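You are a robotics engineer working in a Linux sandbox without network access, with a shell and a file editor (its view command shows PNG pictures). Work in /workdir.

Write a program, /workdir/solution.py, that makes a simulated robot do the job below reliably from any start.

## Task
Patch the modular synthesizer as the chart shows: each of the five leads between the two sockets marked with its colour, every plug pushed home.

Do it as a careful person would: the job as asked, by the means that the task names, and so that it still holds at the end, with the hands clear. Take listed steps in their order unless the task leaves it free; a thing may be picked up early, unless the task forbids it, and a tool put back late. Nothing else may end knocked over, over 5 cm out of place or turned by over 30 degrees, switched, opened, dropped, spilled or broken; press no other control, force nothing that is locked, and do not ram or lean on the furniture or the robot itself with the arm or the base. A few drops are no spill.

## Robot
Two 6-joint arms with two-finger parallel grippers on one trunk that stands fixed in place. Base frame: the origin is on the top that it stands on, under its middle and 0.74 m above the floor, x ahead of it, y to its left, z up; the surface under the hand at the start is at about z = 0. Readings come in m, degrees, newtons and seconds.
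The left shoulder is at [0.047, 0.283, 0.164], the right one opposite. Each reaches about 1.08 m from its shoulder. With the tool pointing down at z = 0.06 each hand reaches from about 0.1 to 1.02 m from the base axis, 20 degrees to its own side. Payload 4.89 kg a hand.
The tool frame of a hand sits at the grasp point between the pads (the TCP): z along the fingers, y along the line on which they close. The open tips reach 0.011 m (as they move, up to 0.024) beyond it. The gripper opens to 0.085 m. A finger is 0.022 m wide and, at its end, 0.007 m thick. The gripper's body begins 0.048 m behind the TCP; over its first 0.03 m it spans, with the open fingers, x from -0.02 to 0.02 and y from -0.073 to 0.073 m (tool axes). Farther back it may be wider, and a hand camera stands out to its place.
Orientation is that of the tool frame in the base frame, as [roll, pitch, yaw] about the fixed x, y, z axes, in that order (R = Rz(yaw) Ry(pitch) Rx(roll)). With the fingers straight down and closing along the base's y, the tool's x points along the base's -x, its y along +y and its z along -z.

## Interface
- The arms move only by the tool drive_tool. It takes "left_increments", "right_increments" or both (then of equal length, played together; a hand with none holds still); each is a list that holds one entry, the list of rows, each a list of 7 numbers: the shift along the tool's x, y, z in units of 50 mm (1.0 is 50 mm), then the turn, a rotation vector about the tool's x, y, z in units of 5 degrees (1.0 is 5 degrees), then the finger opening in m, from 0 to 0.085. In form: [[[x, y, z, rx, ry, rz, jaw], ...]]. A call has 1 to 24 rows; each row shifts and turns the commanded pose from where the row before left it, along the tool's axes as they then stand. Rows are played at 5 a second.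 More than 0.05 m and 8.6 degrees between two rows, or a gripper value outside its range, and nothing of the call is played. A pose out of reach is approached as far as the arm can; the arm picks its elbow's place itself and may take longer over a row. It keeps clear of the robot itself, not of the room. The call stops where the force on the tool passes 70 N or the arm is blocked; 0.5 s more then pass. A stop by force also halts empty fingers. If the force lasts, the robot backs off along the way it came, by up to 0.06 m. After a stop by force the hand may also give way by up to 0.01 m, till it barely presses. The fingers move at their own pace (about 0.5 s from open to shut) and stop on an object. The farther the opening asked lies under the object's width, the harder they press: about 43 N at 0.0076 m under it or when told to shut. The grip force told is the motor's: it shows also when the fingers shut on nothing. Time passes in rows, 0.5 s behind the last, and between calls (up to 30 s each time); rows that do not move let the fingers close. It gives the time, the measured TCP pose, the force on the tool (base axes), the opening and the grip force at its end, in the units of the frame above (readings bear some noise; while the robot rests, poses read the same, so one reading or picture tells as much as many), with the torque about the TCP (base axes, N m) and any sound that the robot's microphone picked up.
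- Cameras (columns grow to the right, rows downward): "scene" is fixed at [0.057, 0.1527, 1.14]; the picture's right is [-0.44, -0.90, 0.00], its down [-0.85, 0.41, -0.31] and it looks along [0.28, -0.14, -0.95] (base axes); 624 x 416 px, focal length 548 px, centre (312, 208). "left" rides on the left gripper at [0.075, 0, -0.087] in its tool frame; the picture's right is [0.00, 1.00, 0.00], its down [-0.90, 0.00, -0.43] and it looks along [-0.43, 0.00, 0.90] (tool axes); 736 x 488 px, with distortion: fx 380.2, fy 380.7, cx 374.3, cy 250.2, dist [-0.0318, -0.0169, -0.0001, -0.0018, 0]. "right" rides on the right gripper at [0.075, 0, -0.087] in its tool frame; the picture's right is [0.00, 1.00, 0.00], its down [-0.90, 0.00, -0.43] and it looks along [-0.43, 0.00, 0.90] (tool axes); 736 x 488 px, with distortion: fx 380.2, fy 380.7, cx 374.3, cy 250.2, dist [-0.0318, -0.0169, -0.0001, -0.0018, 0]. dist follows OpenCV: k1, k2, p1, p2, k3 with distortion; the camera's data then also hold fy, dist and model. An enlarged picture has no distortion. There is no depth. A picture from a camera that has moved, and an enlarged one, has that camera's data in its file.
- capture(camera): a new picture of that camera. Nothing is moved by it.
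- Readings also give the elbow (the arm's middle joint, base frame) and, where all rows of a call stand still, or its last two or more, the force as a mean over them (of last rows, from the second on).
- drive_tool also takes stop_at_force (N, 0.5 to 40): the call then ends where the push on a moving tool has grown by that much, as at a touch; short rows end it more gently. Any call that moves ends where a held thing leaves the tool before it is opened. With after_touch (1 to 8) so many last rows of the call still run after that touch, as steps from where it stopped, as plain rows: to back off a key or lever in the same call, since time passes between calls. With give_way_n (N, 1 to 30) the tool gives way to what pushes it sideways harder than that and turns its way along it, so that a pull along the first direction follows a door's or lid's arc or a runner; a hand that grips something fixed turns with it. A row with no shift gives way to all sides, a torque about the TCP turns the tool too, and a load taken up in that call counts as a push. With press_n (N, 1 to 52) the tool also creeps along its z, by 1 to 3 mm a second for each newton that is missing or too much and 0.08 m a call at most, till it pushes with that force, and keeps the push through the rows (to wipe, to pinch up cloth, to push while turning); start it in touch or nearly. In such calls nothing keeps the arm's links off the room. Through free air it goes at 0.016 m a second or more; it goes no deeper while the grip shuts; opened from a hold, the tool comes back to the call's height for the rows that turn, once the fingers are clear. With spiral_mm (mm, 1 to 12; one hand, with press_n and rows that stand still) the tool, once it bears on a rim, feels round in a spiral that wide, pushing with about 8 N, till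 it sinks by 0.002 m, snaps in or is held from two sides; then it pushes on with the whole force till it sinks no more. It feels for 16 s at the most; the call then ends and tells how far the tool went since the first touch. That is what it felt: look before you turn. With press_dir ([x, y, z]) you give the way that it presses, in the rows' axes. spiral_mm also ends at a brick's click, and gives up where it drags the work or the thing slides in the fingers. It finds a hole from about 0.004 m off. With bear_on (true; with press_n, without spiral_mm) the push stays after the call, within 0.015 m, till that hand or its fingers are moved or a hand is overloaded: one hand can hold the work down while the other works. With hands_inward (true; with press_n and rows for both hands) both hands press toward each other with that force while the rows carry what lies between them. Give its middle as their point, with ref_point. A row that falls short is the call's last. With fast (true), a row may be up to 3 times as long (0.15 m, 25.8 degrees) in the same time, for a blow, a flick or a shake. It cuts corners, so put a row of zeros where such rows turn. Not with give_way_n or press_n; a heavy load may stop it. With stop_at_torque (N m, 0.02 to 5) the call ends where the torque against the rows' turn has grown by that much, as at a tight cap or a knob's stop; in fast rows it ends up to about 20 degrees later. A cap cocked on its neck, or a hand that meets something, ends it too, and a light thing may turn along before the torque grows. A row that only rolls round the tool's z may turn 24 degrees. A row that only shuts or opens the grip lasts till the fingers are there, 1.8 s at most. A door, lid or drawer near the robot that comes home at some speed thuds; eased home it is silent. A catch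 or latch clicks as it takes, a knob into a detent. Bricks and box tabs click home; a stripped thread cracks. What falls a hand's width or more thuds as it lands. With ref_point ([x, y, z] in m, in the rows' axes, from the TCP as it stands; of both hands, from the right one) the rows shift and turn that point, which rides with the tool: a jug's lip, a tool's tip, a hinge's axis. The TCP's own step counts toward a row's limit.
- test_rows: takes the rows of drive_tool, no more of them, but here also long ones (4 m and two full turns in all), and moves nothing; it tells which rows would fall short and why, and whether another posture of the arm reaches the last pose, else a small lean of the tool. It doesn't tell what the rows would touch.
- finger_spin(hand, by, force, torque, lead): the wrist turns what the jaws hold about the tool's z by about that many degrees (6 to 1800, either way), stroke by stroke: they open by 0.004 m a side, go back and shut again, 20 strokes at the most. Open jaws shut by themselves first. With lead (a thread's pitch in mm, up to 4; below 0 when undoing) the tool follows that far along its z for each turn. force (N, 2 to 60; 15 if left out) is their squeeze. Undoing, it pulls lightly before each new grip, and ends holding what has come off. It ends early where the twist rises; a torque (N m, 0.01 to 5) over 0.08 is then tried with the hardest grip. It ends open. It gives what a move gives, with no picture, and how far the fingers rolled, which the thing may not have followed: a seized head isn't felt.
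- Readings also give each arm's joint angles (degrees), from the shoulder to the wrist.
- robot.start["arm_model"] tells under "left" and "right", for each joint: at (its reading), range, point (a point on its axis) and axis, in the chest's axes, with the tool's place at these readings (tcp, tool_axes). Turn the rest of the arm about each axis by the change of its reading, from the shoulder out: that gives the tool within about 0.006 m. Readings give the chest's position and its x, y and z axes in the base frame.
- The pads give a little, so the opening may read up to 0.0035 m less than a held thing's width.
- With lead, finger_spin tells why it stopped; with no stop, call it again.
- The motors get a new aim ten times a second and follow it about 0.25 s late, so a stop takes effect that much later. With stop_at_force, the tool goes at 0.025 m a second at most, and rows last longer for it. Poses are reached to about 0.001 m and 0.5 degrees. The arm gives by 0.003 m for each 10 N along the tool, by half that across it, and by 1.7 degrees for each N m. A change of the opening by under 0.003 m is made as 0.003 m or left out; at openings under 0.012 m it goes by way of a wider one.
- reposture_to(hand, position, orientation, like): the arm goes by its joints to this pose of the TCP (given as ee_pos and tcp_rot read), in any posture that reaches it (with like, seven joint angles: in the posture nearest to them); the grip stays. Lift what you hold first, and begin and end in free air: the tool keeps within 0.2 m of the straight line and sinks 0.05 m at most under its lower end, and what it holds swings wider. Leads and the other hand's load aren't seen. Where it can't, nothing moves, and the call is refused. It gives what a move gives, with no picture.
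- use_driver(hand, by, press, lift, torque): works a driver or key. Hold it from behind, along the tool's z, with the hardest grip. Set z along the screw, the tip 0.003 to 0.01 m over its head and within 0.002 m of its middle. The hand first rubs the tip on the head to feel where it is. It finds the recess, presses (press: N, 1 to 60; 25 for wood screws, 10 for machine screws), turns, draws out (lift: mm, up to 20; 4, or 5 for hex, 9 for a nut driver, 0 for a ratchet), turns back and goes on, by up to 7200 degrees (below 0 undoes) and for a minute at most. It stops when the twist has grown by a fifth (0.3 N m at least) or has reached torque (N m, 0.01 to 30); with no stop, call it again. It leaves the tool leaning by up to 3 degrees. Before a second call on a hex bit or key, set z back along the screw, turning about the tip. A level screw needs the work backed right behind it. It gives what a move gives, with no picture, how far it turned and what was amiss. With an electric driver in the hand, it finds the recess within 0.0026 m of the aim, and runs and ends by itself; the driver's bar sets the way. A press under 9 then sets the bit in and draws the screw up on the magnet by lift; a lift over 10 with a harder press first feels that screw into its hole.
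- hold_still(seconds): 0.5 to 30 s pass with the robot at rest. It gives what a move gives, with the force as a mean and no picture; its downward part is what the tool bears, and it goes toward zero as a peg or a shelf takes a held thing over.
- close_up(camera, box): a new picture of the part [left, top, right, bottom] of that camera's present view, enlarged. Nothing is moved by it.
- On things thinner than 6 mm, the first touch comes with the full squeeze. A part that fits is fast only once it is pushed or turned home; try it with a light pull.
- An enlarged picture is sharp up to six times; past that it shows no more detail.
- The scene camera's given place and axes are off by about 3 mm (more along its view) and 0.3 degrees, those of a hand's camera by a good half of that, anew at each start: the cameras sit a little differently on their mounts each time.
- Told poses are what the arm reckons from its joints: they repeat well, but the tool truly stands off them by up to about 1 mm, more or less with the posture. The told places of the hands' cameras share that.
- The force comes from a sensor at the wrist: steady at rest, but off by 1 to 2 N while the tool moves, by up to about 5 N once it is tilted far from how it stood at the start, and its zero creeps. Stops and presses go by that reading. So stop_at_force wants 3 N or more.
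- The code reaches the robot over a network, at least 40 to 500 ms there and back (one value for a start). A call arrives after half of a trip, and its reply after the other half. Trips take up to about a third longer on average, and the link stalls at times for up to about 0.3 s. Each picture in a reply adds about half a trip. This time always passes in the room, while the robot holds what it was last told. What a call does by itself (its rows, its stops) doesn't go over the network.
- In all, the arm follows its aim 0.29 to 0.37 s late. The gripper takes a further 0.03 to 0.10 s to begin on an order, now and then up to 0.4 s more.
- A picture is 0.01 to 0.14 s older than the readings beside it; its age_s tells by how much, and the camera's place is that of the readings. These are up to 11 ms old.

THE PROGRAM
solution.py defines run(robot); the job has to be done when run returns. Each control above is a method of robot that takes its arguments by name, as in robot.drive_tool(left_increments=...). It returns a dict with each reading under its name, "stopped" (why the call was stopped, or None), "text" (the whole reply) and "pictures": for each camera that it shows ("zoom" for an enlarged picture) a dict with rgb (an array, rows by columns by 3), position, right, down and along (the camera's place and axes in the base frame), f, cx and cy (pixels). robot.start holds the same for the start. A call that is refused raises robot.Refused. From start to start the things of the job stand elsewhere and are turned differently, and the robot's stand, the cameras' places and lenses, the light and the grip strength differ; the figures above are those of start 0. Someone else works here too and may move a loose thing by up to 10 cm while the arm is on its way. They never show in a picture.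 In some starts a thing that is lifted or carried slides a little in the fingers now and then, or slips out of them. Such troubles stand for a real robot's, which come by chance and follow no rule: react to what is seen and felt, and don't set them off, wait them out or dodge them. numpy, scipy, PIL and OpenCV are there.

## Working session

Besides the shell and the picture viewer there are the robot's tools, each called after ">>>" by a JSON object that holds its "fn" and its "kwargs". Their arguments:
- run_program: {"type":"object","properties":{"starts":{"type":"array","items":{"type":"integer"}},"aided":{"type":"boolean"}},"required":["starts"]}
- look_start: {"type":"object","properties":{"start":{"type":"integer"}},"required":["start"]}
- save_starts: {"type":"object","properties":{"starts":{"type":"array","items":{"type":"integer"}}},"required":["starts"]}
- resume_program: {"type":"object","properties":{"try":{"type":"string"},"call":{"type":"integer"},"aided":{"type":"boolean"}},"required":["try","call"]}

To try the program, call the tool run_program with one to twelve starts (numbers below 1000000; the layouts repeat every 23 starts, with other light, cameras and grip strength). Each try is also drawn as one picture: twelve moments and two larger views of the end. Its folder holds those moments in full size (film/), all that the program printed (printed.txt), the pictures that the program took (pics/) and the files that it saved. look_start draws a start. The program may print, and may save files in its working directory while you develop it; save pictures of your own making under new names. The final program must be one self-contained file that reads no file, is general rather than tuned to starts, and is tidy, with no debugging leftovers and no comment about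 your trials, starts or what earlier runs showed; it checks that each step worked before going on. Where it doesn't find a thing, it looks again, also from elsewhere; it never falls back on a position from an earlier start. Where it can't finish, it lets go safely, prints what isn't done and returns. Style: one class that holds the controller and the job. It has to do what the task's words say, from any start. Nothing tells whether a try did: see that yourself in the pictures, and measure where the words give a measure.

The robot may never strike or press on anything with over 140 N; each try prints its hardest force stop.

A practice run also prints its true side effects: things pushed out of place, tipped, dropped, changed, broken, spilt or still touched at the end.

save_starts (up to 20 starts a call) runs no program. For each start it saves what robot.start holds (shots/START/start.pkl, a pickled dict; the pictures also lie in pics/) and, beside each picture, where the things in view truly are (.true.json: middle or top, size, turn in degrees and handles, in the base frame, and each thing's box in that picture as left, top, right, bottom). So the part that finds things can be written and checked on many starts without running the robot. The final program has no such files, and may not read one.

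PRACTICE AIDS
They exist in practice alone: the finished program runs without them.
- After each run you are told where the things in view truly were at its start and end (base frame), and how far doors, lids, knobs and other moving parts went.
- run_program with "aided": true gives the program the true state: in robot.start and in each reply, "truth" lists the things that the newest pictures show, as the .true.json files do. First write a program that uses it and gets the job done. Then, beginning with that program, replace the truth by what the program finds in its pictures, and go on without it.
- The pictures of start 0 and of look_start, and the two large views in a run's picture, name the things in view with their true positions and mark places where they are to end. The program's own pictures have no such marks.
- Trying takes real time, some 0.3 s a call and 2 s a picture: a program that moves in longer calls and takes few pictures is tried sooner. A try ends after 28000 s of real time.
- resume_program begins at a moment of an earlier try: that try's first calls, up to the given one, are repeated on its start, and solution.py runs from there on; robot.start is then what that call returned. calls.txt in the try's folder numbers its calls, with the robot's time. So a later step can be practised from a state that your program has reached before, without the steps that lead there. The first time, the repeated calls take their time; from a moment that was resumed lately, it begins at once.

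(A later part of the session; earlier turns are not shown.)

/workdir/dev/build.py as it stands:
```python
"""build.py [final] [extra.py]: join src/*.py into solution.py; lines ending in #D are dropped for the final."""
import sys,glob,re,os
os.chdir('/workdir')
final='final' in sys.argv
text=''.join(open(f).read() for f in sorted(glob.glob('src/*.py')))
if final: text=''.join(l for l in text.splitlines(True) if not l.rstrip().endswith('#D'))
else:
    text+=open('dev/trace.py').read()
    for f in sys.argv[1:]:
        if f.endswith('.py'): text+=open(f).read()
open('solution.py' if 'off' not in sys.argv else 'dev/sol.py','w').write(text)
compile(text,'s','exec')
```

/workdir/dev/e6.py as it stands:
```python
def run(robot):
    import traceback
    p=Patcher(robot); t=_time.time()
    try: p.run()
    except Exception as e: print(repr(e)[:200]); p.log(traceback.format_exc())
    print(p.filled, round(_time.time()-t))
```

```bash
cd /workdir && cat src/2_arms.py src/5_looking.py dev/trace.py dev/off.py dev/lg.sh dev/resume.py
```

```text
    # ------------------------------------------------------------------ the arms' geometry

    @staticmethod
    def build_arm(model, chest):
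        used = [0, 1, 3, 4, 5, 6]
        arm = Record(at=np.radians(model["at"])[used], limits=np.radians(model["range"])[used],
                     points=np.array(model["point"])[used] + chest, axes=unit(np.array(model["axis"])[used]),
                     tcp=np.array(model["tcp"]) + chest,
                     tool=Rotation.from_matrix(np.array(model["tool_axes"]).T).as_matrix())
        root, shoulder, elbow, forearm_end = arm.points[:4]
        hinge = arm.axes[1]
        arm.hand_length = (arm.tcp - arm.points[4]) @ arm.tool[:, 2]
        wrist = arm.tcp - arm.hand_length * arm.tool[:, 2]
        arm.offset = (wrist - root) @ hinge
        arm.knuckle = (wrist - forearm_end) @ arm.axes[4]
        arm.upper, arm.fore = (link - hinge * (link @ hinge) for link in (elbow - shoulder, forearm_end - elbow))
        out, bend = hinge * np.sign(arm.offset), wrist - arm.knuckle * arm.axes[4]
        base = level(root) + shoulder[2] * UP
        arm.links = [beads(base - 0.13 * UP, base + 0.02 * UP, 0.078, 0.05),
                     np.vstack([beads(base + 0.05 * out, base + 0.158 * out, 0.066, 0.04),
                                beads(base + 0.138 * out, elbow + 0.131 * out, 0.06, 0.05)]),
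                     np.vstack([beads(elbow + 0.02 * out, elbow + 0.14 * out, 0.064, 0.05),
                                beads(elbow, forearm_end, 0.05, 0.045)]),
                     beads(forearm_end - 0.02 * out, bend, 0.05, 0.04),
                     beads(bend - 0.015 * unit(wrist - bend), wrist, 0.05, 0.04)]
        return arm

    def chain(self, hand, joints):
        """How each link is turned and shifted from where the arm's model has it."""
        arm = self.arms[hand]
        turn, shift, links = np.eye(3), np.zeros(3), []
        for axis, point, angle in zip(arm.axes, arm.points, joints - arm.at):
            step = spin(axis, angle)
            shift = shift + turn @ (point - step @ point)
            turn = turn @ step
            links.append((turn, shift))
        return links

    def posture(self, hand, place, axes):
        """The arm's state for a pose of the tool, with the elbow up as it starts; None if there is none."""
        arm = self.arms[hand]
        hinge = arm.axes[1]
        wrist = place - arm.hand_length * axes[:, 2] - arm.points[0]
        reach = wrist[0] ** 2 + wrist[1] ** 2 - arm.offset ** 2
        if reach < 0.06 ** 2:
            return None
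        pan = turn_about(arm.axes[0], np.sqrt(reach) * cross(hinge, UP) + arm.offset * hinge, wrist)
        back = spin(arm.axes[0], -pan)
        tool = back @ axes
        if abs(hinge @ tool[:, 2]) > 0.93:
            return None
        knuckle = unit(cross(hinge, tool[:, 2])) * np.sign(cross(hinge, arm.tool[:, 2]) @ arm.axes[4])
        end = arm.points[0] + back @ wrist - knuckle * arm.knuckle - arm.points[1]
        end -= hinge * (end @ hinge)
        upper, fore = norm(arm.upper), norm(arm.fore)
        cosine = (end @ end - upper ** 2 - fore ** 2) / (2 * upper * fore)
        if not -0.93 < cosine < 0.96:
            return None
        elbow = np.arccos(cosine) - turn_about(hinge, arm.upper, arm.fore)
        lift = turn_about(hinge, arm.upper + spin(hinge, elbow) @ arm.fore, end)
        pitch = turn_about(hinge, arm.axes[4], knuckle)
        tool = spin(hinge, -pitch) @ tool
        yaw = turn_about(arm.axes[4], arm.tool[:, 2], tool[:, 2])
        roll = turn_about(arm.axes[5], arm.tool[:, 0], spin(arm.axes[4], -yaw) @ tool[:, 0])
        joints = arm.at + [pan, lift, elbow, (pitch - lift - elbow) * np.sign(arm.axes[3] @ hinge), yaw, roll]
        middle = arm.limits.mean(axis=1)
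        joints = (joints - middle + np.pi) % (2 * np.pi) - np.pi + middle
        if np.any(joints < arm.limits[:, 0] + 0.04) or np.any(joints > arm.limits[:, 1] - 0.04):
            return None
        return Record(hand=hand, place=np.asarray(place, float), axes=axes, joints=joints)

    def state(self, hand):
        return Record(hand=hand, place=self.reply[hand + "_ee_pos"] + self.mount[hand][6:],
                      axes=Rotation.from_euler("xyz", self.reply[hand + "_tcp_rot"], degrees=True).as_matrix(),
                      joints=np.radians(np.delete(self.reply[hand + "_joint angles"], 2)))

    def width(self, hand):
        return self.reply[hand + "_width"]

    def force(self, hand):
        return np.array(self.reply[hand + "_ft_force"], float)

    @staticmethod
    def finger_root(width):
        """Where a finger is hinged to its linkage at an opening: y and z in the tool frame."""
        y = 0.0075 + width / 2
        return y, np.sqrt(0.0575 ** 2 - (y - 0.0132) ** 2) - 0.0776

    def finger_boxes(self, hand):
        state, width = self.state(hand), self.width(hand)
        y, z = self.finger_root(width)
        parts = [((0, sign * (width / 2 + 0.0045), z + 0.026), (0.011, 0.004, 0.019)) for sign in (1, -1)]
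        parts += [((0, sign * (y + 0.008), z + 0.004), (0.014, 0.012, 0.016)) for sign in (1, -1)]
        parts += [((0, sign * (y / 2 + 0.036), z / 2 - 0.037), (0.016, 0.034 - y / 2, 0.03)) for sign in (1, -1)]
        parts += [((0, 0, -0.16), (0.036, 0.04, 0.09))]
        return [Record(middle=state.place + state.axes @ middle, axes=state.axes, half=np.array(half))
                for middle, half in parts]

    def hand_spheres(self, width):
        """Spheres that fill a hand with its camera, in the tool frame."""
        width = round(width, 3)
        if width not in self.shapes:
            y, z = self.finger_root(width)
            crank = 0.8 * (1 - width / JAW_OPEN) - 0.13
            knuckle = np.array([0, 0.0306 + 0.0318 * np.cos(crank), 0.0318 * np.sin(crank) - 0.0836])
            parts = [beads((0, y + 0.013, z - 0.005), knuckle, 0.015, 0.018)]
            for x in (-1, 1):
                pad = (0.0065 * x, width / 2 + 0.004)
                parts += [beads((*pad, z + 0.040), (*pad, z + 0.010), 0.0045, 0.008),
                          beads((0.0105 * x, width / 2, z + 0.044), (0.0105 * x, width / 2 + 0.007, z + 0.044), 0, 1),
                          beads((0.004 * x, y + 0.002, z + 0.014), (0.004 * x, y + 0.006, z), 0.010, 0.02),
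                          beads((0.011 * x, y, z - 0.002), (0.011 * x, 0.013, -0.07), 0.009, 0.02)]
            finger = np.vstack(parts)
            self.shapes[width] = np.vstack([finger, finger * [1, -1, 1, 1],
                                            beads((0, 0, -0.098), (0, 0, -0.262), 0.046, 0.033),
                                            beads(CAMERA + [0.003, 0, -0.008], (0.05, 0, -0.125), 0.024, 0.025),
                                            beads((-0.042, 0, -0.09), (-0.042, 0, -0.115), 0.024, 0.025)])
        return self.shapes[width]

    def spheres(self, state, width=None):
        """An arm as spheres in the room: those of its links, and those of its hand."""
        if not hasattr(state, "links"):
            state.links = [np.column_stack([link[:, :3] @ turn.T + shift, link[:, 3]])
                           for link, (turn, shift) in zip(self.arms[state.hand].links,
                                                          self.chain(state.hand, state.joints))]
        shape = self.hand_spheres(self.width(state.hand) if width is None else width)
        return state.links, np.column_stack([shape[:, :3] @ state.axes.T + state.place, shape[:, 3]])

    # ------------------------------------------------------------------ looking

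    def snap_from(self, hand, place, axes):
        """A view from this pose, or from the nearest one that is free."""
        shifts = [np.array(shift) for shift in itertools.product((0, -0.03, -0.06), (0, -0.03, 0.03), (0, 0.04))]
        poses = [(10 * norm(shift), place + shift, axes) for shift in shifts]
        self.travel(self.reachable(hand, poses, JAW_OPEN), {hand: JAW_OPEN})
        return self.snap(hand)

    def in_sight(self, state, target):
        eye = state.place + state.axes @ CAMERA
        links, palm = self.spheres(self.state(OTHER[state.hand]))
        body = np.vstack([*links, palm, *self.spheres(state)[0][:3]])
        return (np.all(segment_distance(eye, target, body[:, :3]) > body[:, 3] + 0.005)
                and not any(box_hides(box, eye, target) for box in (self.case, self.chart, POLE) if box))

    def stereo(self, hand, target, facing, distance):
        """Two views of a place from side by side, if possible with the camera on the facing side of the hand."""
        poses = []
        for yaw, lean, farther in itertools.product(np.radians(np.arange(0, 360, 20)), (0, 0.3, -0.3, 0.55), (0, 0.07)):
            side = heading(yaw)
            axes = frame(-UP * np.cos(lean) - side * np.sin(lean), side)
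            poses.append((0.3 * angle_between(side, unit(level(facing))) + abs(lean) + 5 * farther,
                          target - axes[:, 2] * (distance + farther) - axes[:, 1] * 0.2 * distance, axes))

        def options():
            for option in self.reachable(hand, poses, JAW_OPEN):
                first = option.goals[hand]
                option.second = self.shifted(first, first.axes[:, 1] * 0.4 * distance)
                if (option.second and np.abs(option.second.joints - first.joints).max() < 0.8
                        and self.clearance({hand: option.second}, None, {hand: JAW_OPEN}, True) >= MARGIN
                        and self.in_sight(first, target) and self.in_sight(option.second, target)):
                    yield option

        second = self.travel(options(), {hand: JAW_OPEN}).second
        views = [self.snap(hand)]
        self.glide(second, step=0.04)
        return views + [self.snap(hand)]

    def free_plugs(self, views, colour):
        """The plugs of a colour in the views that are neither in a socket nor in a hand."""
        taken = [self.sockets[index] + 0.016 * UP for index, name in self.filled.items() if name == colour]
        taken += [point_on(self.plug_in(self.state(hand)), BARREL_MIDDLE) for hand in HANDS if self.held[hand]]
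        plugs = [plug for plug in self.find_plugs(views, colour)
                 if all(norm(point_on(plug, BARREL_MIDDLE) - point) > 0.02 for point in taken)]
        for plug in plugs:
            plug.views = views
        return [self.rest(plug, colour) for plug in plugs[:2]]

    def note_plugs(self, views):
        for colour in HUES:
            if self.missing(colour):
                plugs = self.free_plugs(views, colour)
                unseen = [old for old in self.loose[colour]
                          if not all(self.visible(view, point_on(old, BARREL_MIDDLE)) for view in views)]
                self.loose[colour] = (plugs + unseen)[:2]

    def survey(self):
        """Measure the panel with both cameras, read the chart and note where the leads lie."""
        down = frame(-UP, -AHEAD)
        panel_views, chart_views = [], []
        self.park("right")
        for hand in HANDS:
            side = SIDE[hand] * LEFT
            for spot in ((0.33, 0), (0.3, 0.2), (0.3, -0.2), (0.42, 0), (0.22, 0)):
                view = self.snap_from(hand, np.array([*spot, 0.33]), down)
                rings = self.on_plane(view, self.find_rings(view, CASE_HEIGHT), CASE_HEIGHT * UP)
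                if len(rings) >= 2 * len(HUES):
                    break
            else:
                raise RuntimeError("the synthesizer's sockets were not found")
            middle = np.median(rings, axis=0)
            panel_views += [view, self.snap_from(hand, middle + 0.03 * side + 0.2 * UP, frame(-UP, side)),
                            self.snap_from(hand, middle + 0.04 * AHEAD + 0.15 * UP, frame(-UP - 0.45 * AHEAD, -AHEAD)),
                            self.snap_from(hand, middle - 0.03 * side + 0.2 * UP, frame(-UP, -side))]
            chart_views.append(self.snap_from(hand, middle * LEFT + 0.06 * side + [0.4, 0, 0.35],
                                              frame(0.7 * AHEAD - UP, -AHEAD)))
            if hand == "left":
                self.park(hand)
        if not self.measure_panel(panel_views):
            raise RuntimeError("the synthesizer's sockets could not be measured")
        for view in chart_views:
            self.mount_view(view, self.mount[view.hand])
        others = itertools.product((0.33, 0.42), (0, 0.1, -0.1), (0.5, 0.9))
        while not self.read_chart(chart_views):
            x, y, lean = next(others, (None, None, None))
            if x is None:
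                raise RuntimeError("the chart could not be read")
            chart_views = [self.snap_from("right", np.array([x, y + shift, 0.36]), frame(lean * AHEAD - UP, -AHEAD))
                           for shift in (-0.05, 0.05)]
        self.log("patch", self.patch, "wall", self.wall, self.sockets.T * 1000)  #D
        for hand in ("right", "left"):
            side = SIDE[hand] * LEFT
            self.note_plugs(self.stereo(hand, level(self.case.middle) + 0.28 * side, side, 0.33))
            self.park(hand)
        self.log("loose", {c: [(p.tip * 1000).round() for p in ps] for c, ps in self.loose.items()})  #D

    def missing(self, colour):
        return [index for index in self.patch[colour] if index not in self.filled]



# ---- development only
import re as _re, pickle as _pickle, time as _time
np.set_printoptions(precision=2, suppress=True, linewidth=200)
_LOG = None
def _log(self, *a):
    global _LOG
    if _LOG is None: _LOG = open('log.txt', 'w')
    _LOG.write('%6.1f ' % self.reply['time_s'] + _re.sub(r'np\.float\d+\((-?\d+\.?\d{0,2})\d*\)', r'\1', ' '.join('%.3f' % v if isinstance(v, (float, np.floating)) else str(v) for v in a)).replace('\n ', ' ') + '\n'); _LOG.flush()
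Patcher.log = _log
Patcher.dump = lambda self, view: None
_N = [0]
_START = {}
def _dump(self, view):
    if getattr(self, 'offline', False) or not hasattr(self.robot, 'capture'): return
    _N[0] += 1
    name = 'v%03d_%s' % (_N[0], view.hand[0])
    img = np.clip(view.rgb, 0, 255).astype(np.uint8)
    cv2.imwrite(name + '.jpg', img[..., ::-1], [cv2.IMWRITE_JPEG_QUALITY, 95, cv2.IMWRITE_JPEG_SAMPLING_FACTOR, cv2.IMWRITE_JPEG_SAMPLING_FACTOR_444])
    keep = {k: v for k, v in vars(self).items() if k not in ('robot', 'shapes', 'loose', 'reply', 'arms', 'random')}
    keep['reply'] = {k: v for k, v in self.reply.items() if k not in ('pictures', 'arm_model')}
    if not _START: _START.update({k: v for k, v in self.robot.start.items() if k != 'pictures'})
    keep['start'] = _START
    keep['loose'] = {c: [Record(tip=p.tip, axis=p.axis) for p in ps] for c, ps in self.loose.items()}
    _pickle.dump((Record(**{k: v for k, v in vars(view).items() if k not in ('rgb', 'tints')}), keep), open(name + '.pkl', 'wb'))
    view.name = name
    self.log('snap', name)
Patcher.dump = _dump
def _scene(self):
    if not SCENES: return
    p = self.robot.close_up(camera='scene', box=[130, 60, 490, 400])['pictures']['zoom']
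    cv2.imwrite('s%04d.jpg' % self.reply['time_s'], p['rgb'][..., ::-1])
Patcher.scene = _scene
SCENES = True
import pickle,json,numpy as np,cv2,time
from types import SimpleNamespace as R
import sol
from sol import *
sol.Patcher.log=lambda self,*a: print(' '.join('%.3f' % v if isinstance(v, (float, np.floating)) else str(v) for v in a))
def mk(s): return Patcher(R(start=pickle.load(open(f'/workdir/shots/{s}/start.pkl','rb'))))
def vw(P,hand,f):
    p=pickle.load(open(f,'rb')); P.reply=p['state']; return P.develop(hand,p)
def truth(s): return json.load(open(f'/workdir/shots/{s}/pics/000_scene.true.json'))['things']
import glob,re
def ld(run,n,P=None):
    f=glob.glob(f'/workdir/runs/{run}/v{n:03d}_*.pkl')[0]
    v,keep=pickle.load(open(f,'rb')); v.rgb=cv2.imread(f[:-4]+'.jpg')[...,::-1].astype(np.float32); v.tints={}
    if P is None:
        s=int(re.search(r'start(\d+)',run).group(1)); P=mk(s%23 if s%23<12 else 0); P.offline=True
    vars(P).update(keep)
    caps=sorted(glob.glob(f'/workdir/runs/{run}/pics/*_left.png')+glob.glob(f'/workdir/runs/{run}/pics/*_right.png'),key=lambda f:int(f.split('/')[-1].split('_')[0]))
    caps=[c for c in caps if not c.split('/')[-1].startswith('000')]
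    first=int(re.search(r'v(\d+)_',sorted(glob.glob(f'/workdir/runs/{run}/v*.pkl'))[0]).group(1))
    c=caps[n-first]; pic=json.load(open(c[:-4]+'.json')); pic['rgb']=cv2.imread(c)[...,::-1]
    assert v.hand in c
    v=P.develop(v.hand,pic)
    return P,v
def draw(P,v,colour,plug,search=.002,z=4,half=70):
    c=P.project(v,point_on(plug,.04)); o=np.round(c-half)
    M=np.array([[z,0,-o[0]*z+(z-1)/2],[0,z,-o[1]*z+(z-1)/2]],float)
    im=cv2.warpAffine(np.clip(v.rgb[...,::-1],0,255).astype(np.uint8),M,(2*half*z,2*half*z),flags=cv2.INTER_CUBIC)
    T=lambda p:tuple(int(round(x)) for x in M@[*p,1])
    pts,out=P.outline(v,plug); seen=P.visible(v,pts)&P.visible(v,pts+.001*out)
    for p,s in zip(P.project(v,pts),seen): cv2.circle(im,T(p),2,(255,255,255) if s else (255,0,0),-1)
    for p in P.edges(v,colour,plug,search).pixels: cv2.circle(im,T(p),4,(0,255,0),1)
    cv2.drawMarker(im,T(P.project(v,plug.tip)),(255,255,0),cv2.MARKER_CROSS,10)
    return im
def show(ims,cols=4):
    ims=list(ims)+[np.zeros_like(ims[0])]*(-len(ims)%cols)
    cv2.imwrite('/workdir/pics/a.png',np.vstack([np.hstack(ims[i:i+cols]) for i in range(0,len(ims),cols)]))
def put(P,s,width=None):
    h=s.hand; P.reply[h+'_ee_pos']=s.place-P.mount[h][6:]; P.reply[h+'_tcp_rot']=Rotation.from_matrix(s.axes).as_euler('xyz',degrees=True)
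    P.reply[h+'_joint angles']=np.insert(np.degrees(s.joints),2,0)
    if width is not None: P.reply[h+'_width']=width
def snapat(run,t):
    return [int(b) for a,b in re.findall(r'^ *([\d.]+) snap v(\d+)',open(f'/workdir/runs/{run}/log.txt').read(),re.M) if float(a)<=t][-1]
#!/bin/bash
# lg.sh RUN FROM_T TO_T : compact log
awk -v a=${2:-0} -v b=${3:-99999} '($1+0>=a && $1+0<=b) || $1+0==0' /workdir/runs/$1/log.txt | grep -v -E "${4:-^$}" | sed -E 's/ +/ /g; s/array//g; s/\[ /[/g; s/ \]/]/g' | cut -c1-${5:-200}
"""resume.py RUN VIEWNUM 'python code using p' : solution.py that restores the state at that picture; prints the call number"""
import sys,glob,base64,pickle,subprocess,re,zlib
sys.path.insert(0,'/workdir/dev')
run,n,code=sys.argv[1],int(sys.argv[2]),sys.argv[3]
v,keep=pickle.load(open(glob.glob(f'/workdir/runs/{run}/v{n:03d}_*.pkl')[0],'rb'))
s=int(re.search(r'start(\d+)',run).group(1))
start=keep.pop('start',None) or {k:v for k,v in pickle.load(open(f'/workdir/shots/{s}/start.pkl','rb')).items() if k!='pictures'}
blob=base64.b64encode(zlib.compress(pickle.dumps((start,keep)))).decode()
body='\n'.join('        '+l for l in code.splitlines())
open('/tmp/res.py','w').write(f'''
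def run(robot):
    import traceback,base64,zlib
    start,keep=_pickle.loads(zlib.decompress(base64.b64decode("{blob}")))
    p=Patcher(Record(start=start)); p.robot=robot; vars(p).update(keep); _N[0]={n}; _START.update(start)
    try:
{body}
    except Exception as e: print(repr(e)[:200]); p.log(traceback.format_exc())
    print(p.filled)
''')
subprocess.run(['python3','/workdir/dev/build.py','/tmp/res.py'])
caps=[l for l in open(f'/workdir/runs/{run}/calls.txt') if 'capture' in l]
first=int(re.search(r'v(\d+)_',sorted(glob.glob(f'/workdir/runs/{run}/v*.pkl'))[0]).group(1))
print(caps[n-1][:80] if len(caps)>=n else ('rel',caps[n-first][:80]))
```

```bash
cd /workdir && cat src/4_pictures.py; python3 dev/build.py dev/e6.py; wc -l solution.py
```

```text
    # ------------------------------------------------------------------ pictures

    def snap(self, hand):
        return self.develop(hand, self.robot.capture(camera=hand)["pictures"][hand])

    def develop(self, hand, picture):
        """Turn a picture into a view: free of distortion and colour cast, with what may hide things in it."""
        f, cx, cy = picture["f"], picture["cx"], picture["cy"]
        lens = np.array([[f, 0, cx], [0, f, cy], [0, 0, 1]])
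        taken = np.array([[f, 0, cx], [0, picture.get("fy", f), cy], [0, 0, 1]])
        distortion = np.array(picture.get("dist", np.zeros(5)), float)
        rgb = cv2.undistort(np.asarray(picture["rgb"], np.float32), taken, distortion, None, lens)
        if hand not in self.white:
            pixels = cv2.blur(rgb, (5, 5))[::4, ::4].reshape(-1, 3)
            value = pixels.max(axis=1)
            grey = pixels[(pixels.min(axis=1) > 0.6 * value) & (value > np.median(value)) & (value < 250)]
            self.white[hand] = np.median(grey / grey.mean(axis=1, keepdims=True), axis=0).astype(np.float32)
        axes = Rotation.from_matrix(np.array([picture[key] for key in ("right", "down", "along")])).as_matrix()
        state = self.state(hand)
        eye = state.place - self.mount[hand][6:] + state.axes @ CAMERA
        view = Record(hand=hand, rgb=cv2.GaussianBlur(rgb / self.white[hand], (0, 0), 0.7), f=f, lens=lens,
                      centre=np.array([cx, cy]), told=(eye, axes),
                      fingers=[box for side in HANDS for box in self.finger_boxes(side)], tints={})
        self.mount_view(view, self.mount[hand])
        self.dump(view)  #D
        return view

    @staticmethod
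    def mount_view(view, mount):
        """Correct a view's pose by its camera's shift and turn on the mount, and by its arm's offset."""
        eye, axes = view.told
        view.eye = eye + mount[:3] @ axes + mount[6:]
        view.axes = Rotation.from_rotvec(mount[3:6]).as_matrix() @ axes

    @staticmethod
    def project(view, points):
        local = (points - view.eye) @ view.axes.T
        return view.centre + view.f * local[..., :2] / np.maximum(local[..., 2:], 1e-3)

    @staticmethod
    def rays(view, pixels):
        return unit((np.asarray(pixels) - view.centre) / view.f @ view.axes[:2] + view.axes[2])

    def on_plane(self, view, pixels, point, normal=UP):
        rays = self.rays(view, pixels)
        return view.eye + rays * ((point - view.eye) @ normal / (rays @ normal))[..., None]

    def triangulate(self, sightings):
        """The point nearest to the rays of (view, pixel) pairs, and how far the worst ray misses it."""
        rays = [(view.eye, self.rays(view, pixel)) for view, pixel in sightings]
        across = [np.eye(3) - np.outer(ray, ray) for _, ray in rays]
        point = np.linalg.solve(sum(across) + 1e-9 * np.eye(3), sum(m @ eye for m, (eye, _) in zip(across, rays)))
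        return point, max(norm(m @ (point - eye)) for m, (eye, _) in zip(across, rays))

    @staticmethod
    def sample(image, pixels):
        return map_coordinates(image, [pixels[..., 1], pixels[..., 0]], order=1, cval=0.0)

    def visible(self, view, points):
        pixels = self.project(view, points)
        seen = np.all((pixels > 3) & (pixels < np.array(view.rgb.shape[1::-1]) - 4), axis=-1)
        for box in view.fingers + ([self.case] if self.case else []):
            seen &= ~box_hides(box, view.eye, points)
        return seen

    @staticmethod
    def tint(view, colour):
        """How strongly each pixel shows the colour, and the mask of the pixels that have it."""
        if colour not in view.tints:
            red, green, blue = cv2.split(view.rgb)
            a, b, hue = red - (green + blue) / 2, (green - blue) * 0.866, np.radians(HUES[colour])
            along, across = a * np.cos(hue) + b * np.sin(hue), b * np.cos(hue) - a * np.sin(hue)
            strength = np.maximum(along - 1.5 * np.abs(across), 0).astype(np.float32)
            mask = strength > 0.3 * np.maximum(np.maximum(red, green), blue) + 4
            view.tints[colour] = Record(strength=strength, mask=mask.astype(np.float32))
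        return view.tints[colour]

    def blobs(self, view, colour, thickness):
        """Patches of a colour that are thicker than so many pixels (a number, or one for each pixel)."""
        mask = cv2.morphologyEx(self.tint(view, colour).mask.astype(np.uint8), cv2.MORPH_CLOSE, np.ones((3, 3)))
        depth = cv2.distanceTransform(mask, cv2.DIST_L2, cv2.DIST_MASK_PRECISE)
        count, labels = cv2.connectedComponents((2 * depth - 1 > thickness).astype(np.uint8))
        found = []
        for label in range(1, count):
            rows, columns = np.nonzero(labels == label)
            radius = depth[rows, columns].max()
            pixels = np.column_stack([columns, rows])
            middle = np.average(pixels, axis=0, weights=depth[rows, columns] ** 2)
            seeds = []
            for index in np.argsort(norm(pixels - middle) / 20 - depth[rows, columns]):
                seed = Record(pixel=pixels[index], radius=depth[rows[index], columns[index]])
                if seed.radius > 0.75 * radius and all(norm(seed.pixel - old.pixel) > old.radius for old in seeds):
                    seeds.append(seed)
            found.append(Record(pixel=middle, radius=radius, reach=norm(pixels - middle).max(), seeds=seeds))
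        return found

    # ------------------------------------------------------------------ finding the synthesizer and the chart

    def find_rings(self, view, height):
        """Pixels of the sockets in a view: bright rings round a dark hole, on a dark panel."""
        step, corner, size = 0.001, np.array([0.0, -0.5, height]), (750, 1000)
        to_view = view.lens @ view.axes @ np.column_stack([step * AHEAD, step * LEFT, corner - view.eye])
        plan = cv2.warpPerspective(view.rgb.min(axis=2), to_view, size, flags=cv2.INTER_LINEAR | cv2.WARP_INVERSE_MAP,
                                   borderValue=255)

        def around(radius):
            shifts = [np.round(radius / step * heading(angle)[:2]).astype(int) for angle in np.arange(12) * np.pi / 6]
            return np.sort([np.roll(plan, shift, axis=(0, 1)) for shift in shifts], axis=0)

        ring, outside = around(0.0065)[2], around(0.0108)[9]
        score = cv2.blur((ring - np.maximum(outside, cv2.blur(plan, (3, 3)))) / (ring + 20), (3, 3))
        rows, columns = np.nonzero((score == cv2.dilate(score, np.ones((21, 21)))) & (score > 0.15))
        offsets = np.stack(np.meshgrid(*[np.arange(-5, 5.1, 0.25)] * 2), axis=-1).reshape(-1, 2)
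        offsets = offsets[norm(offsets) < 4.6]
        holes = []
        for middle in np.column_stack([columns, rows]).astype(float):
            for _ in range(5):
                grey = self.sample(plan, middle + offsets)
                dark = np.clip(np.percentile(grey, 55) - grey, 0, None) + 1e-6
                middle = middle + dark @ offsets / dark.sum()
            holes.append(corner + step * np.append(middle, 0))
        return self.project(view, np.reshape(holes, (-1, 3)))

    def measure_panel(self, views):
        """Fit the sockets, and the cameras' true places on their mounts, to the rings that the views agree on."""
        tracks = []
        for view in views:
            for pixel in self.find_rings(view, CASE_HEIGHT):
                point = self.on_plane(view, pixel, CASE_HEIGHT * UP)
                near = [track for track in tracks if norm(track.point - point) < 0.015]
                if not near:
                    tracks.append(Record(point=point, sightings=[]))
                (near or tracks[-1:])[0].sightings.append((view, pixel))
        tracks = [track for track in tracks
                  if len(track.sightings) >= max(2, 0.6 * sum(self.visible(view, track.point) for view in views))
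                  and self.triangulate(track.sightings)[1] < 0.008]
        tracks = [track for track in tracks if not any(
            norm(track.point - other.point) < 0.035 and len(other.sightings) > len(track.sightings) for other in tracks)]
        if len(tracks) < 2 * len(HUES):
            return False

        def unpack(values):
            points = np.column_stack([values[19:].reshape(-1, 2), np.full(len(tracks), values[18])])
            return {"left": values[:9], "right": values[9:18]}, points

        def misfit(values):
            mounts, points = unpack(values)
            for view in views:
                self.mount_view(view, mounts[view.hand])
            errors = [(self.project(view, point) - pixel) / 0.5
                      for track, point in zip(tracks, points) for view, pixel in track.sightings]
            return np.concatenate(errors + [values[:18] / np.tile(np.repeat([0.0015, 0.003, 0.0005], 3), 2)])

        first = np.concatenate([np.zeros(18), [CASE_HEIGHT]] + [track.point[:2] for track in tracks])
        fit = least_squares(misfit, first, loss="soft_l1", x_scale=0.001)
        self.log("panel", len(tracks), "rms", np.sqrt(np.mean(misfit(fit.x) ** 2)) * 0.5, fit.x[:19] * 1000)  #D
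        self.mount, self.sockets = unpack(fit.x)
        steps = np.array([b - a for a, b in itertools.combinations(self.sockets, 2)])
        angles = np.arctan2(steps[:, 1], steps[:, 0])
        trial = np.radians(np.arange(-30, 30, 0.1))
        yaw = trial[np.argmax(np.exp(20 * (np.cos(4 * (angles - trial[:, None])) - 1)) @ norm(steps))]
        axes = spin(UP, yaw)
        local = self.sockets @ axes
        low = local.min(axis=0) * [1, 1, 0] - [CASE_FRONT, CASE_SIDE, 0]
        high = local.max(axis=0) * [1, 1, 0] + [CASE_BACK, CASE_SIDE, CASE_HEIGHT]
        self.case = Record(middle=axes @ (low + high) / 2, axes=axes, half=(high - low) / 2)
        last_row = self.sockets[local[:, 0] > local[:, 0].max() - 0.01]
        knobs = last_row + axes[:, 0] * KNOB_BEHIND + 0.004 * UP
        brackets = [level(self.case.middle) + sign * axes[:, 1] * (self.case.half[1] + 0.007) - 0.006 * UP
                    for sign in (1, -1)]
        self.bumps = np.array([[*point, 0.015] for point in (*knobs, *brackets)])
        return True

    def read_chart(self, views):
        """Find the chart's coloured dots in two views and lay their pattern over the sockets."""
        dots = []
        for colour in HUES:
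            rounds = [[blob for blob in self.blobs(view, colour, 7) if blob.reach < blob.radius - 2] for view in views]
            for a, b in itertools.product(*rounds):
                point, miss = self.triangulate([(views[0], a.pixel), (views[1], b.pixel)])
                if miss < 0.002 and 0.03 < point[2] < CHART_HEIGHT and point[0] > self.case.middle[0]:
                    dots.append((colour, point))
        points = np.reshape([point for _, point in dots], (-1, 3))
        self.log("dots", len(dots))  #D
        if len(dots) < 2 * len(HUES):
            return False
        planes = [(a, unit(cross(b - a, c - a))) for a, b, c in itertools.combinations(points, 3)
                  if norm(cross(b - a, c - a)) > 0.002]
        planes = [(a, normal) for a, normal in planes if abs(normal[1]) < 0.6]
        if not planes:
            return False
        on_sheet = max((np.abs((points - a) @ normal) < 0.004 for a, normal in planes), key=np.sum)
        colours, points = [colour for (colour, _), keep in zip(dots, on_sheet) if keep], points[on_sheet]
        if any(colours.count(colour) != 2 for colour in HUES):
            return False
        origin = points.mean(axis=0)
        normal = np.linalg.svd(points - origin)[2][2]
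        sheet = frame(normal * -np.sign(normal[0]), UP)
        drawn = (points - origin) @ sheet[:, :2]
        real = ((self.sockets - self.case.middle) @ self.case.axes)[:, :2]

        best = None
        for scale in itertools.product(np.arange(0.5, 1.6, 0.05), repeat=2):
            for anchor in real:
                nearest = norm(((drawn - drawn[0]) / scale + anchor)[:, None] - real).argmin(axis=1)
                if len(set(nearest)) < len(drawn) or (best and np.array_equal(nearest, best.nearest)):
                    continue
                plane = np.column_stack([real, np.ones(len(real))])
                mapping = np.linalg.lstsq(plane[nearest], drawn, rcond=None)[0]
                if norm(plane[nearest] @ mapping - drawn).max() > 0.005 or np.abs(mapping[[0, 1], [1, 0]]).max() > 0.1:
                    continue
                spare = origin + np.delete(plane, nearest, axis=0) @ mapping @ sheet[:, :2].T
                grey = views[0].rgb.mean(axis=2)
                hole, paper = (self.sample(grey, self.project(views[0], spare + shift * sheet[:, 1]))
                               for shift in (0, 0.012))
                marked = np.sum(hole < 0.75 * paper)
                if not best or marked > best.marked:
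                    best = Record(nearest=nearest, marked=marked, middle=origin + sheet[:, 1] * mapping[2, 1])
        if not best:
            return False
        self.patch = {colour: [int(i) for i, name in zip(best.nearest, colours) if name == colour] for colour in HUES}
        foot = best.middle - sheet[:, 0] * best.middle[2] / sheet[2, 0]
        half = np.array([CHART_HEIGHT / sheet[2, 0] / 2, CHART_WIDTH / 2, 0.1])
        self.chart = Record(middle=foot + sheet @ (half * [1, 0, -1]), axes=sheet, half=half)
        self.wall = (foot + sheet[:, 0] * 2 * half[0])[0] + 0.02
        return True

    # ------------------------------------------------------------------ finding plugs

    def outline(self, view, plug):
        """Points on the edge of a plug's barrel and tail as the view sees it, and directions out of that edge."""
        towards = view.eye - point_on(plug, BARREL_MIDDLE)
        near = unit(towards - plug.axis * (towards @ plug.axis))
        across = cross(plug.axis, near)
        points, outward = [], []
        stations = [(s, BARREL_RADIUS) for s in np.linspace(PIN_END + 0.003, BARREL_END - 0.003, 6)]
        if abs(unit(towards) @ plug.axis) < 0.75:
            stations += [(BARREL_END + 0.006, 0.0039), (BARREL_END + 0.009, 0.0035)]
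        for side in (across, -across):
            for station, radius in stations:
                points.append(point_on(plug, station) + radius * side)
                outward.append(side)
            for station, sign in ((PIN_END, 1), (BARREL_END, -1)):
                rim = point_on(plug, station)
                facing = unit(view.eye - rim) @ plug.axis * sign
                bulge = -near if facing > 0 else near
                angles = (52, 62) if sign < 0 else (35, 45, 55) if facing > 0 else (8, 24, 40)
                for angle in np.radians(angles):
                    radial = np.cos(angle) * bulge + np.sin(angle) * side
                    tangent = cross(plug.axis, radial)
                    normal = unit(cross(tangent, view.eye - rim))
                    points.append(rim + BARREL_RADIUS * radial)
                    outward.append(normal * np.sign(normal @ (radial + sign * plug.axis)))
        return np.array(points), np.array(outward)

    def edges(self, view, colour, plug, search):
        """Where the colour really ends near the points of a plug's outline that are in sight."""
        points, outward = self.outline(view, plug)
        seen = self.visible(view, points) & self.visible(view, points + 0.001 * outward)
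        points, outward = points[seen], outward[seen]
        pixels = self.project(view, points)
        normals = unit(self.project(view, points + 0.0005 * outward) - pixels)
        reach = max(search * view.f / norm(view.eye - plug.tip), 2.0) + 1
        offsets = np.arange(-reach, reach + 0.01, 0.25)
        probes = pixels[:, None] + offsets[:, None] * normals[:, None]
        tint = self.tint(view, colour)
        strength = self.sample(tint.strength, probes)
        fall = -gaussian_filter1d(strength, 2, axis=1, order=1, mode="nearest") * 4
        fall *= self.sample(tint.mask, probes - 2 * normals[:, None]) > 0.5
        peak, each = np.argmax(fall, axis=1), np.arange(len(points))
        good = fall[each, peak] > 0.08 * strength.max(axis=1) + 1.5
        good &= (peak > 1) & (peak < len(offsets) - 2)
        good &= self.sample(tint.mask, probes[each, peak] + 3.5 * normals) < 0.5
        return Record(points=points[good], ends=np.sign(np.round(outward[good] @ plug.axis, 3)), normals=normals[good],
                      pixels=probes[each, peak][good], expected=len(points))

    def fit_plug(self, views, colour, guess, spread=(0.01, 0.01, 0.01, 0.5, 0.5), sideways=None, search=0.005):
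        """Move a guessed plug till its outline lies on the edges in the views; None if there are hardly any.

        The spread tells how far off the guess may be: shifted lengthwise, sideways and across; turned sideways
        and across. Sideways is level unless given. Shading draws the edges in, which is fitted along.
        """
        pivot = point_on(guess, BARREL_MIDDLE)
        sideways = cross(guess.axis, UP) + 1e-6 * LEFT if sideways is None else sideways
        axes = frame(guess.axis, sideways)[:, [2, 0, 1]]
        prior = np.array([*spread, 0.5, 0.001])

        def placed(values):
            axis = unit(guess.axis + axes[:, 1:] @ values[3:5])
            return Record(tip=pivot + axes @ values[:3] + axis * BARREL_MIDDLE, axis=axis)

        def errors(values, plug, found):
            moved = placed(values)
            turn = frame(plug.axis, sideways) @ frame(moved.axis, sideways).T
            points = [(edge.points - plug.tip - np.outer(edge.ends * values[6], plug.axis)) @ turn + moved.tip
                      for edge in found]
            return values[5] - EDGE_INSET + np.concatenate([
                np.sum((self.project(view, part) - edge.pixels) * edge.normals, axis=1)
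                for view, part, edge in zip(views, points, found)])

        values = np.zeros(7)
        for reach in (search, search, search / 2, 0.0018, 0.0015):
            plug = placed(values)
            found = [self.edges(view, colour, plug, reach) for view in views]
            if sum(len(edge.points) for edge in found) < 6:
                return None
            for _ in range(4):
                error = errors(values, plug, found)
                slope = np.column_stack([(errors(values + step, plug, found) - error) / 1e-5 for step in 1e-5 * np.eye(7)])
                weight = 2 / (1 + (error / (reach * 600)) ** 2)
                values = values - np.linalg.solve(slope.T * weight @ slope + np.diag(prior ** -2.0),
                                                  slope.T @ (weight * error) + values / prior ** 2)
        close = np.split(np.abs(errors(values, plug, found)) < 1.5, np.cumsum([len(edge.points) for edge in found])[:-1])
        plug = placed(values)
        plug.support = min(int(part.sum()) for part in close)
        plug.match = min((part.sum() + 1) / (edge.expected + 1) for part, edge in zip(close, found))
        plug.inset = values[5:] * [1, 1000]  #D
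        return plug

    def likeness(self, views, colour, middle, axes):
        """For each axis, how much the views look like a plug with this barrel middle that points that way."""
        score = np.zeros(len(axes))
        for view in views:
            mask = self.tint(view, colour).mask
            across = unit(np.cross(axes, view.eye - middle))
            for stations, sideways, weight in (((0.031, 0.037, 0.051, 0.057), (-0.0045, 0, 0.0045), 1.0),
                                               ((0.032, 0.044, 0.056), (-0.010, 0.010), -0.5),
                                               ((0.065, 0.070, 0.076), (0,), 0.4),
                                               ((0.068,), (-0.007, 0.007), -0.2),
                                               ((0.008, 0.014, 0.020), (0,), -0.4)):
                points = np.array([middle + (BARREL_MIDDLE - station) * axes + offset * across
                                   for station in stations for offset in sideways])
                shown = np.where(self.visible(view, points), self.sample(mask, self.project(view, points)), 0.5)
                score += weight * shown.mean(axis=0)
        return score / len(views)

    def find_plugs(self, views, colour):
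        """The plugs of a colour that two views both show, the most certain first."""
        seeds = []
        for view in views:
            rows, columns = np.indices(view.rgb.shape[:2])
            sink = ((columns - view.centre[0]) * view.axes[0, 2] + (rows - view.centre[1]) * view.axes[1, 2]
                    + view.f * view.axes[2, 2])
            per_metre = np.maximum(-sink, 0.3 * view.f) / max(view.eye[2] - 0.02, 0.05)
            seeds.append([seed for blob in self.blobs(view, colour, 0.009 * per_metre) for seed in blob.seeds])
        index = np.arange(400) + 0.5
        rise = 1 - index / 200
        directions = np.column_stack([np.sqrt(1 - rise ** 2) * wave(2.39996 * index) for wave in (np.cos, np.sin)]
                                     + [rise])
        guesses = []
        for a, b in itertools.product(*seeds):
            middle, miss = self.triangulate([(views[0], a.pixel), (views[1], b.pixel)])
            sizes = [seed.radius * ((middle - view.eye) @ view.axes[2]) / view.f for seed, view in zip((a, b), views)]
            if (miss < 0.003 and -0.03 < middle[2] < 0.4 and 0.005 < min(sizes) and max(sizes) < 0.012
                    and not (self.chart and box_distance(self.chart, middle) < 0.003)):
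                score = self.likeness(views, colour, middle, directions) - 0.1 * np.abs(rise)
                guesses.append((score.max(), middle, directions[np.argmax(score)]))

        def known(middle):
            return any(norm(self.project(view, middle) - self.project(view, point_on(other, BARREL_MIDDLE)))
                       < 0.011 * view.f / norm(middle - view.eye) for other in plugs for view in views)

        plugs = []
        for _, middle, axis in sorted(guesses, key=lambda guess: -guess[0])[:12]:
            plug = not known(middle) and self.fit_plug(views, colour, Record(tip=middle + axis * BARREL_MIDDLE, axis=axis))
            if plug:
                middle = point_on(plug, BARREL_MIDDLE)
                score, reverse = self.likeness(views, colour, middle, np.array([plug.axis, -plug.axis]))
                self.log("  cand", colour, middle * 1000, plug.axis, score, reverse, plug.match, plug.support, plug.inset)  #D
                if (plug.match > 0.4 and score > reverse + 0.15 and score + plug.match > 1.7 and plug.support > 5
                        and middle[2] > 0 and not known(middle)):
                    plugs.append(plug)
        return plugs

1536 solution.py
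```

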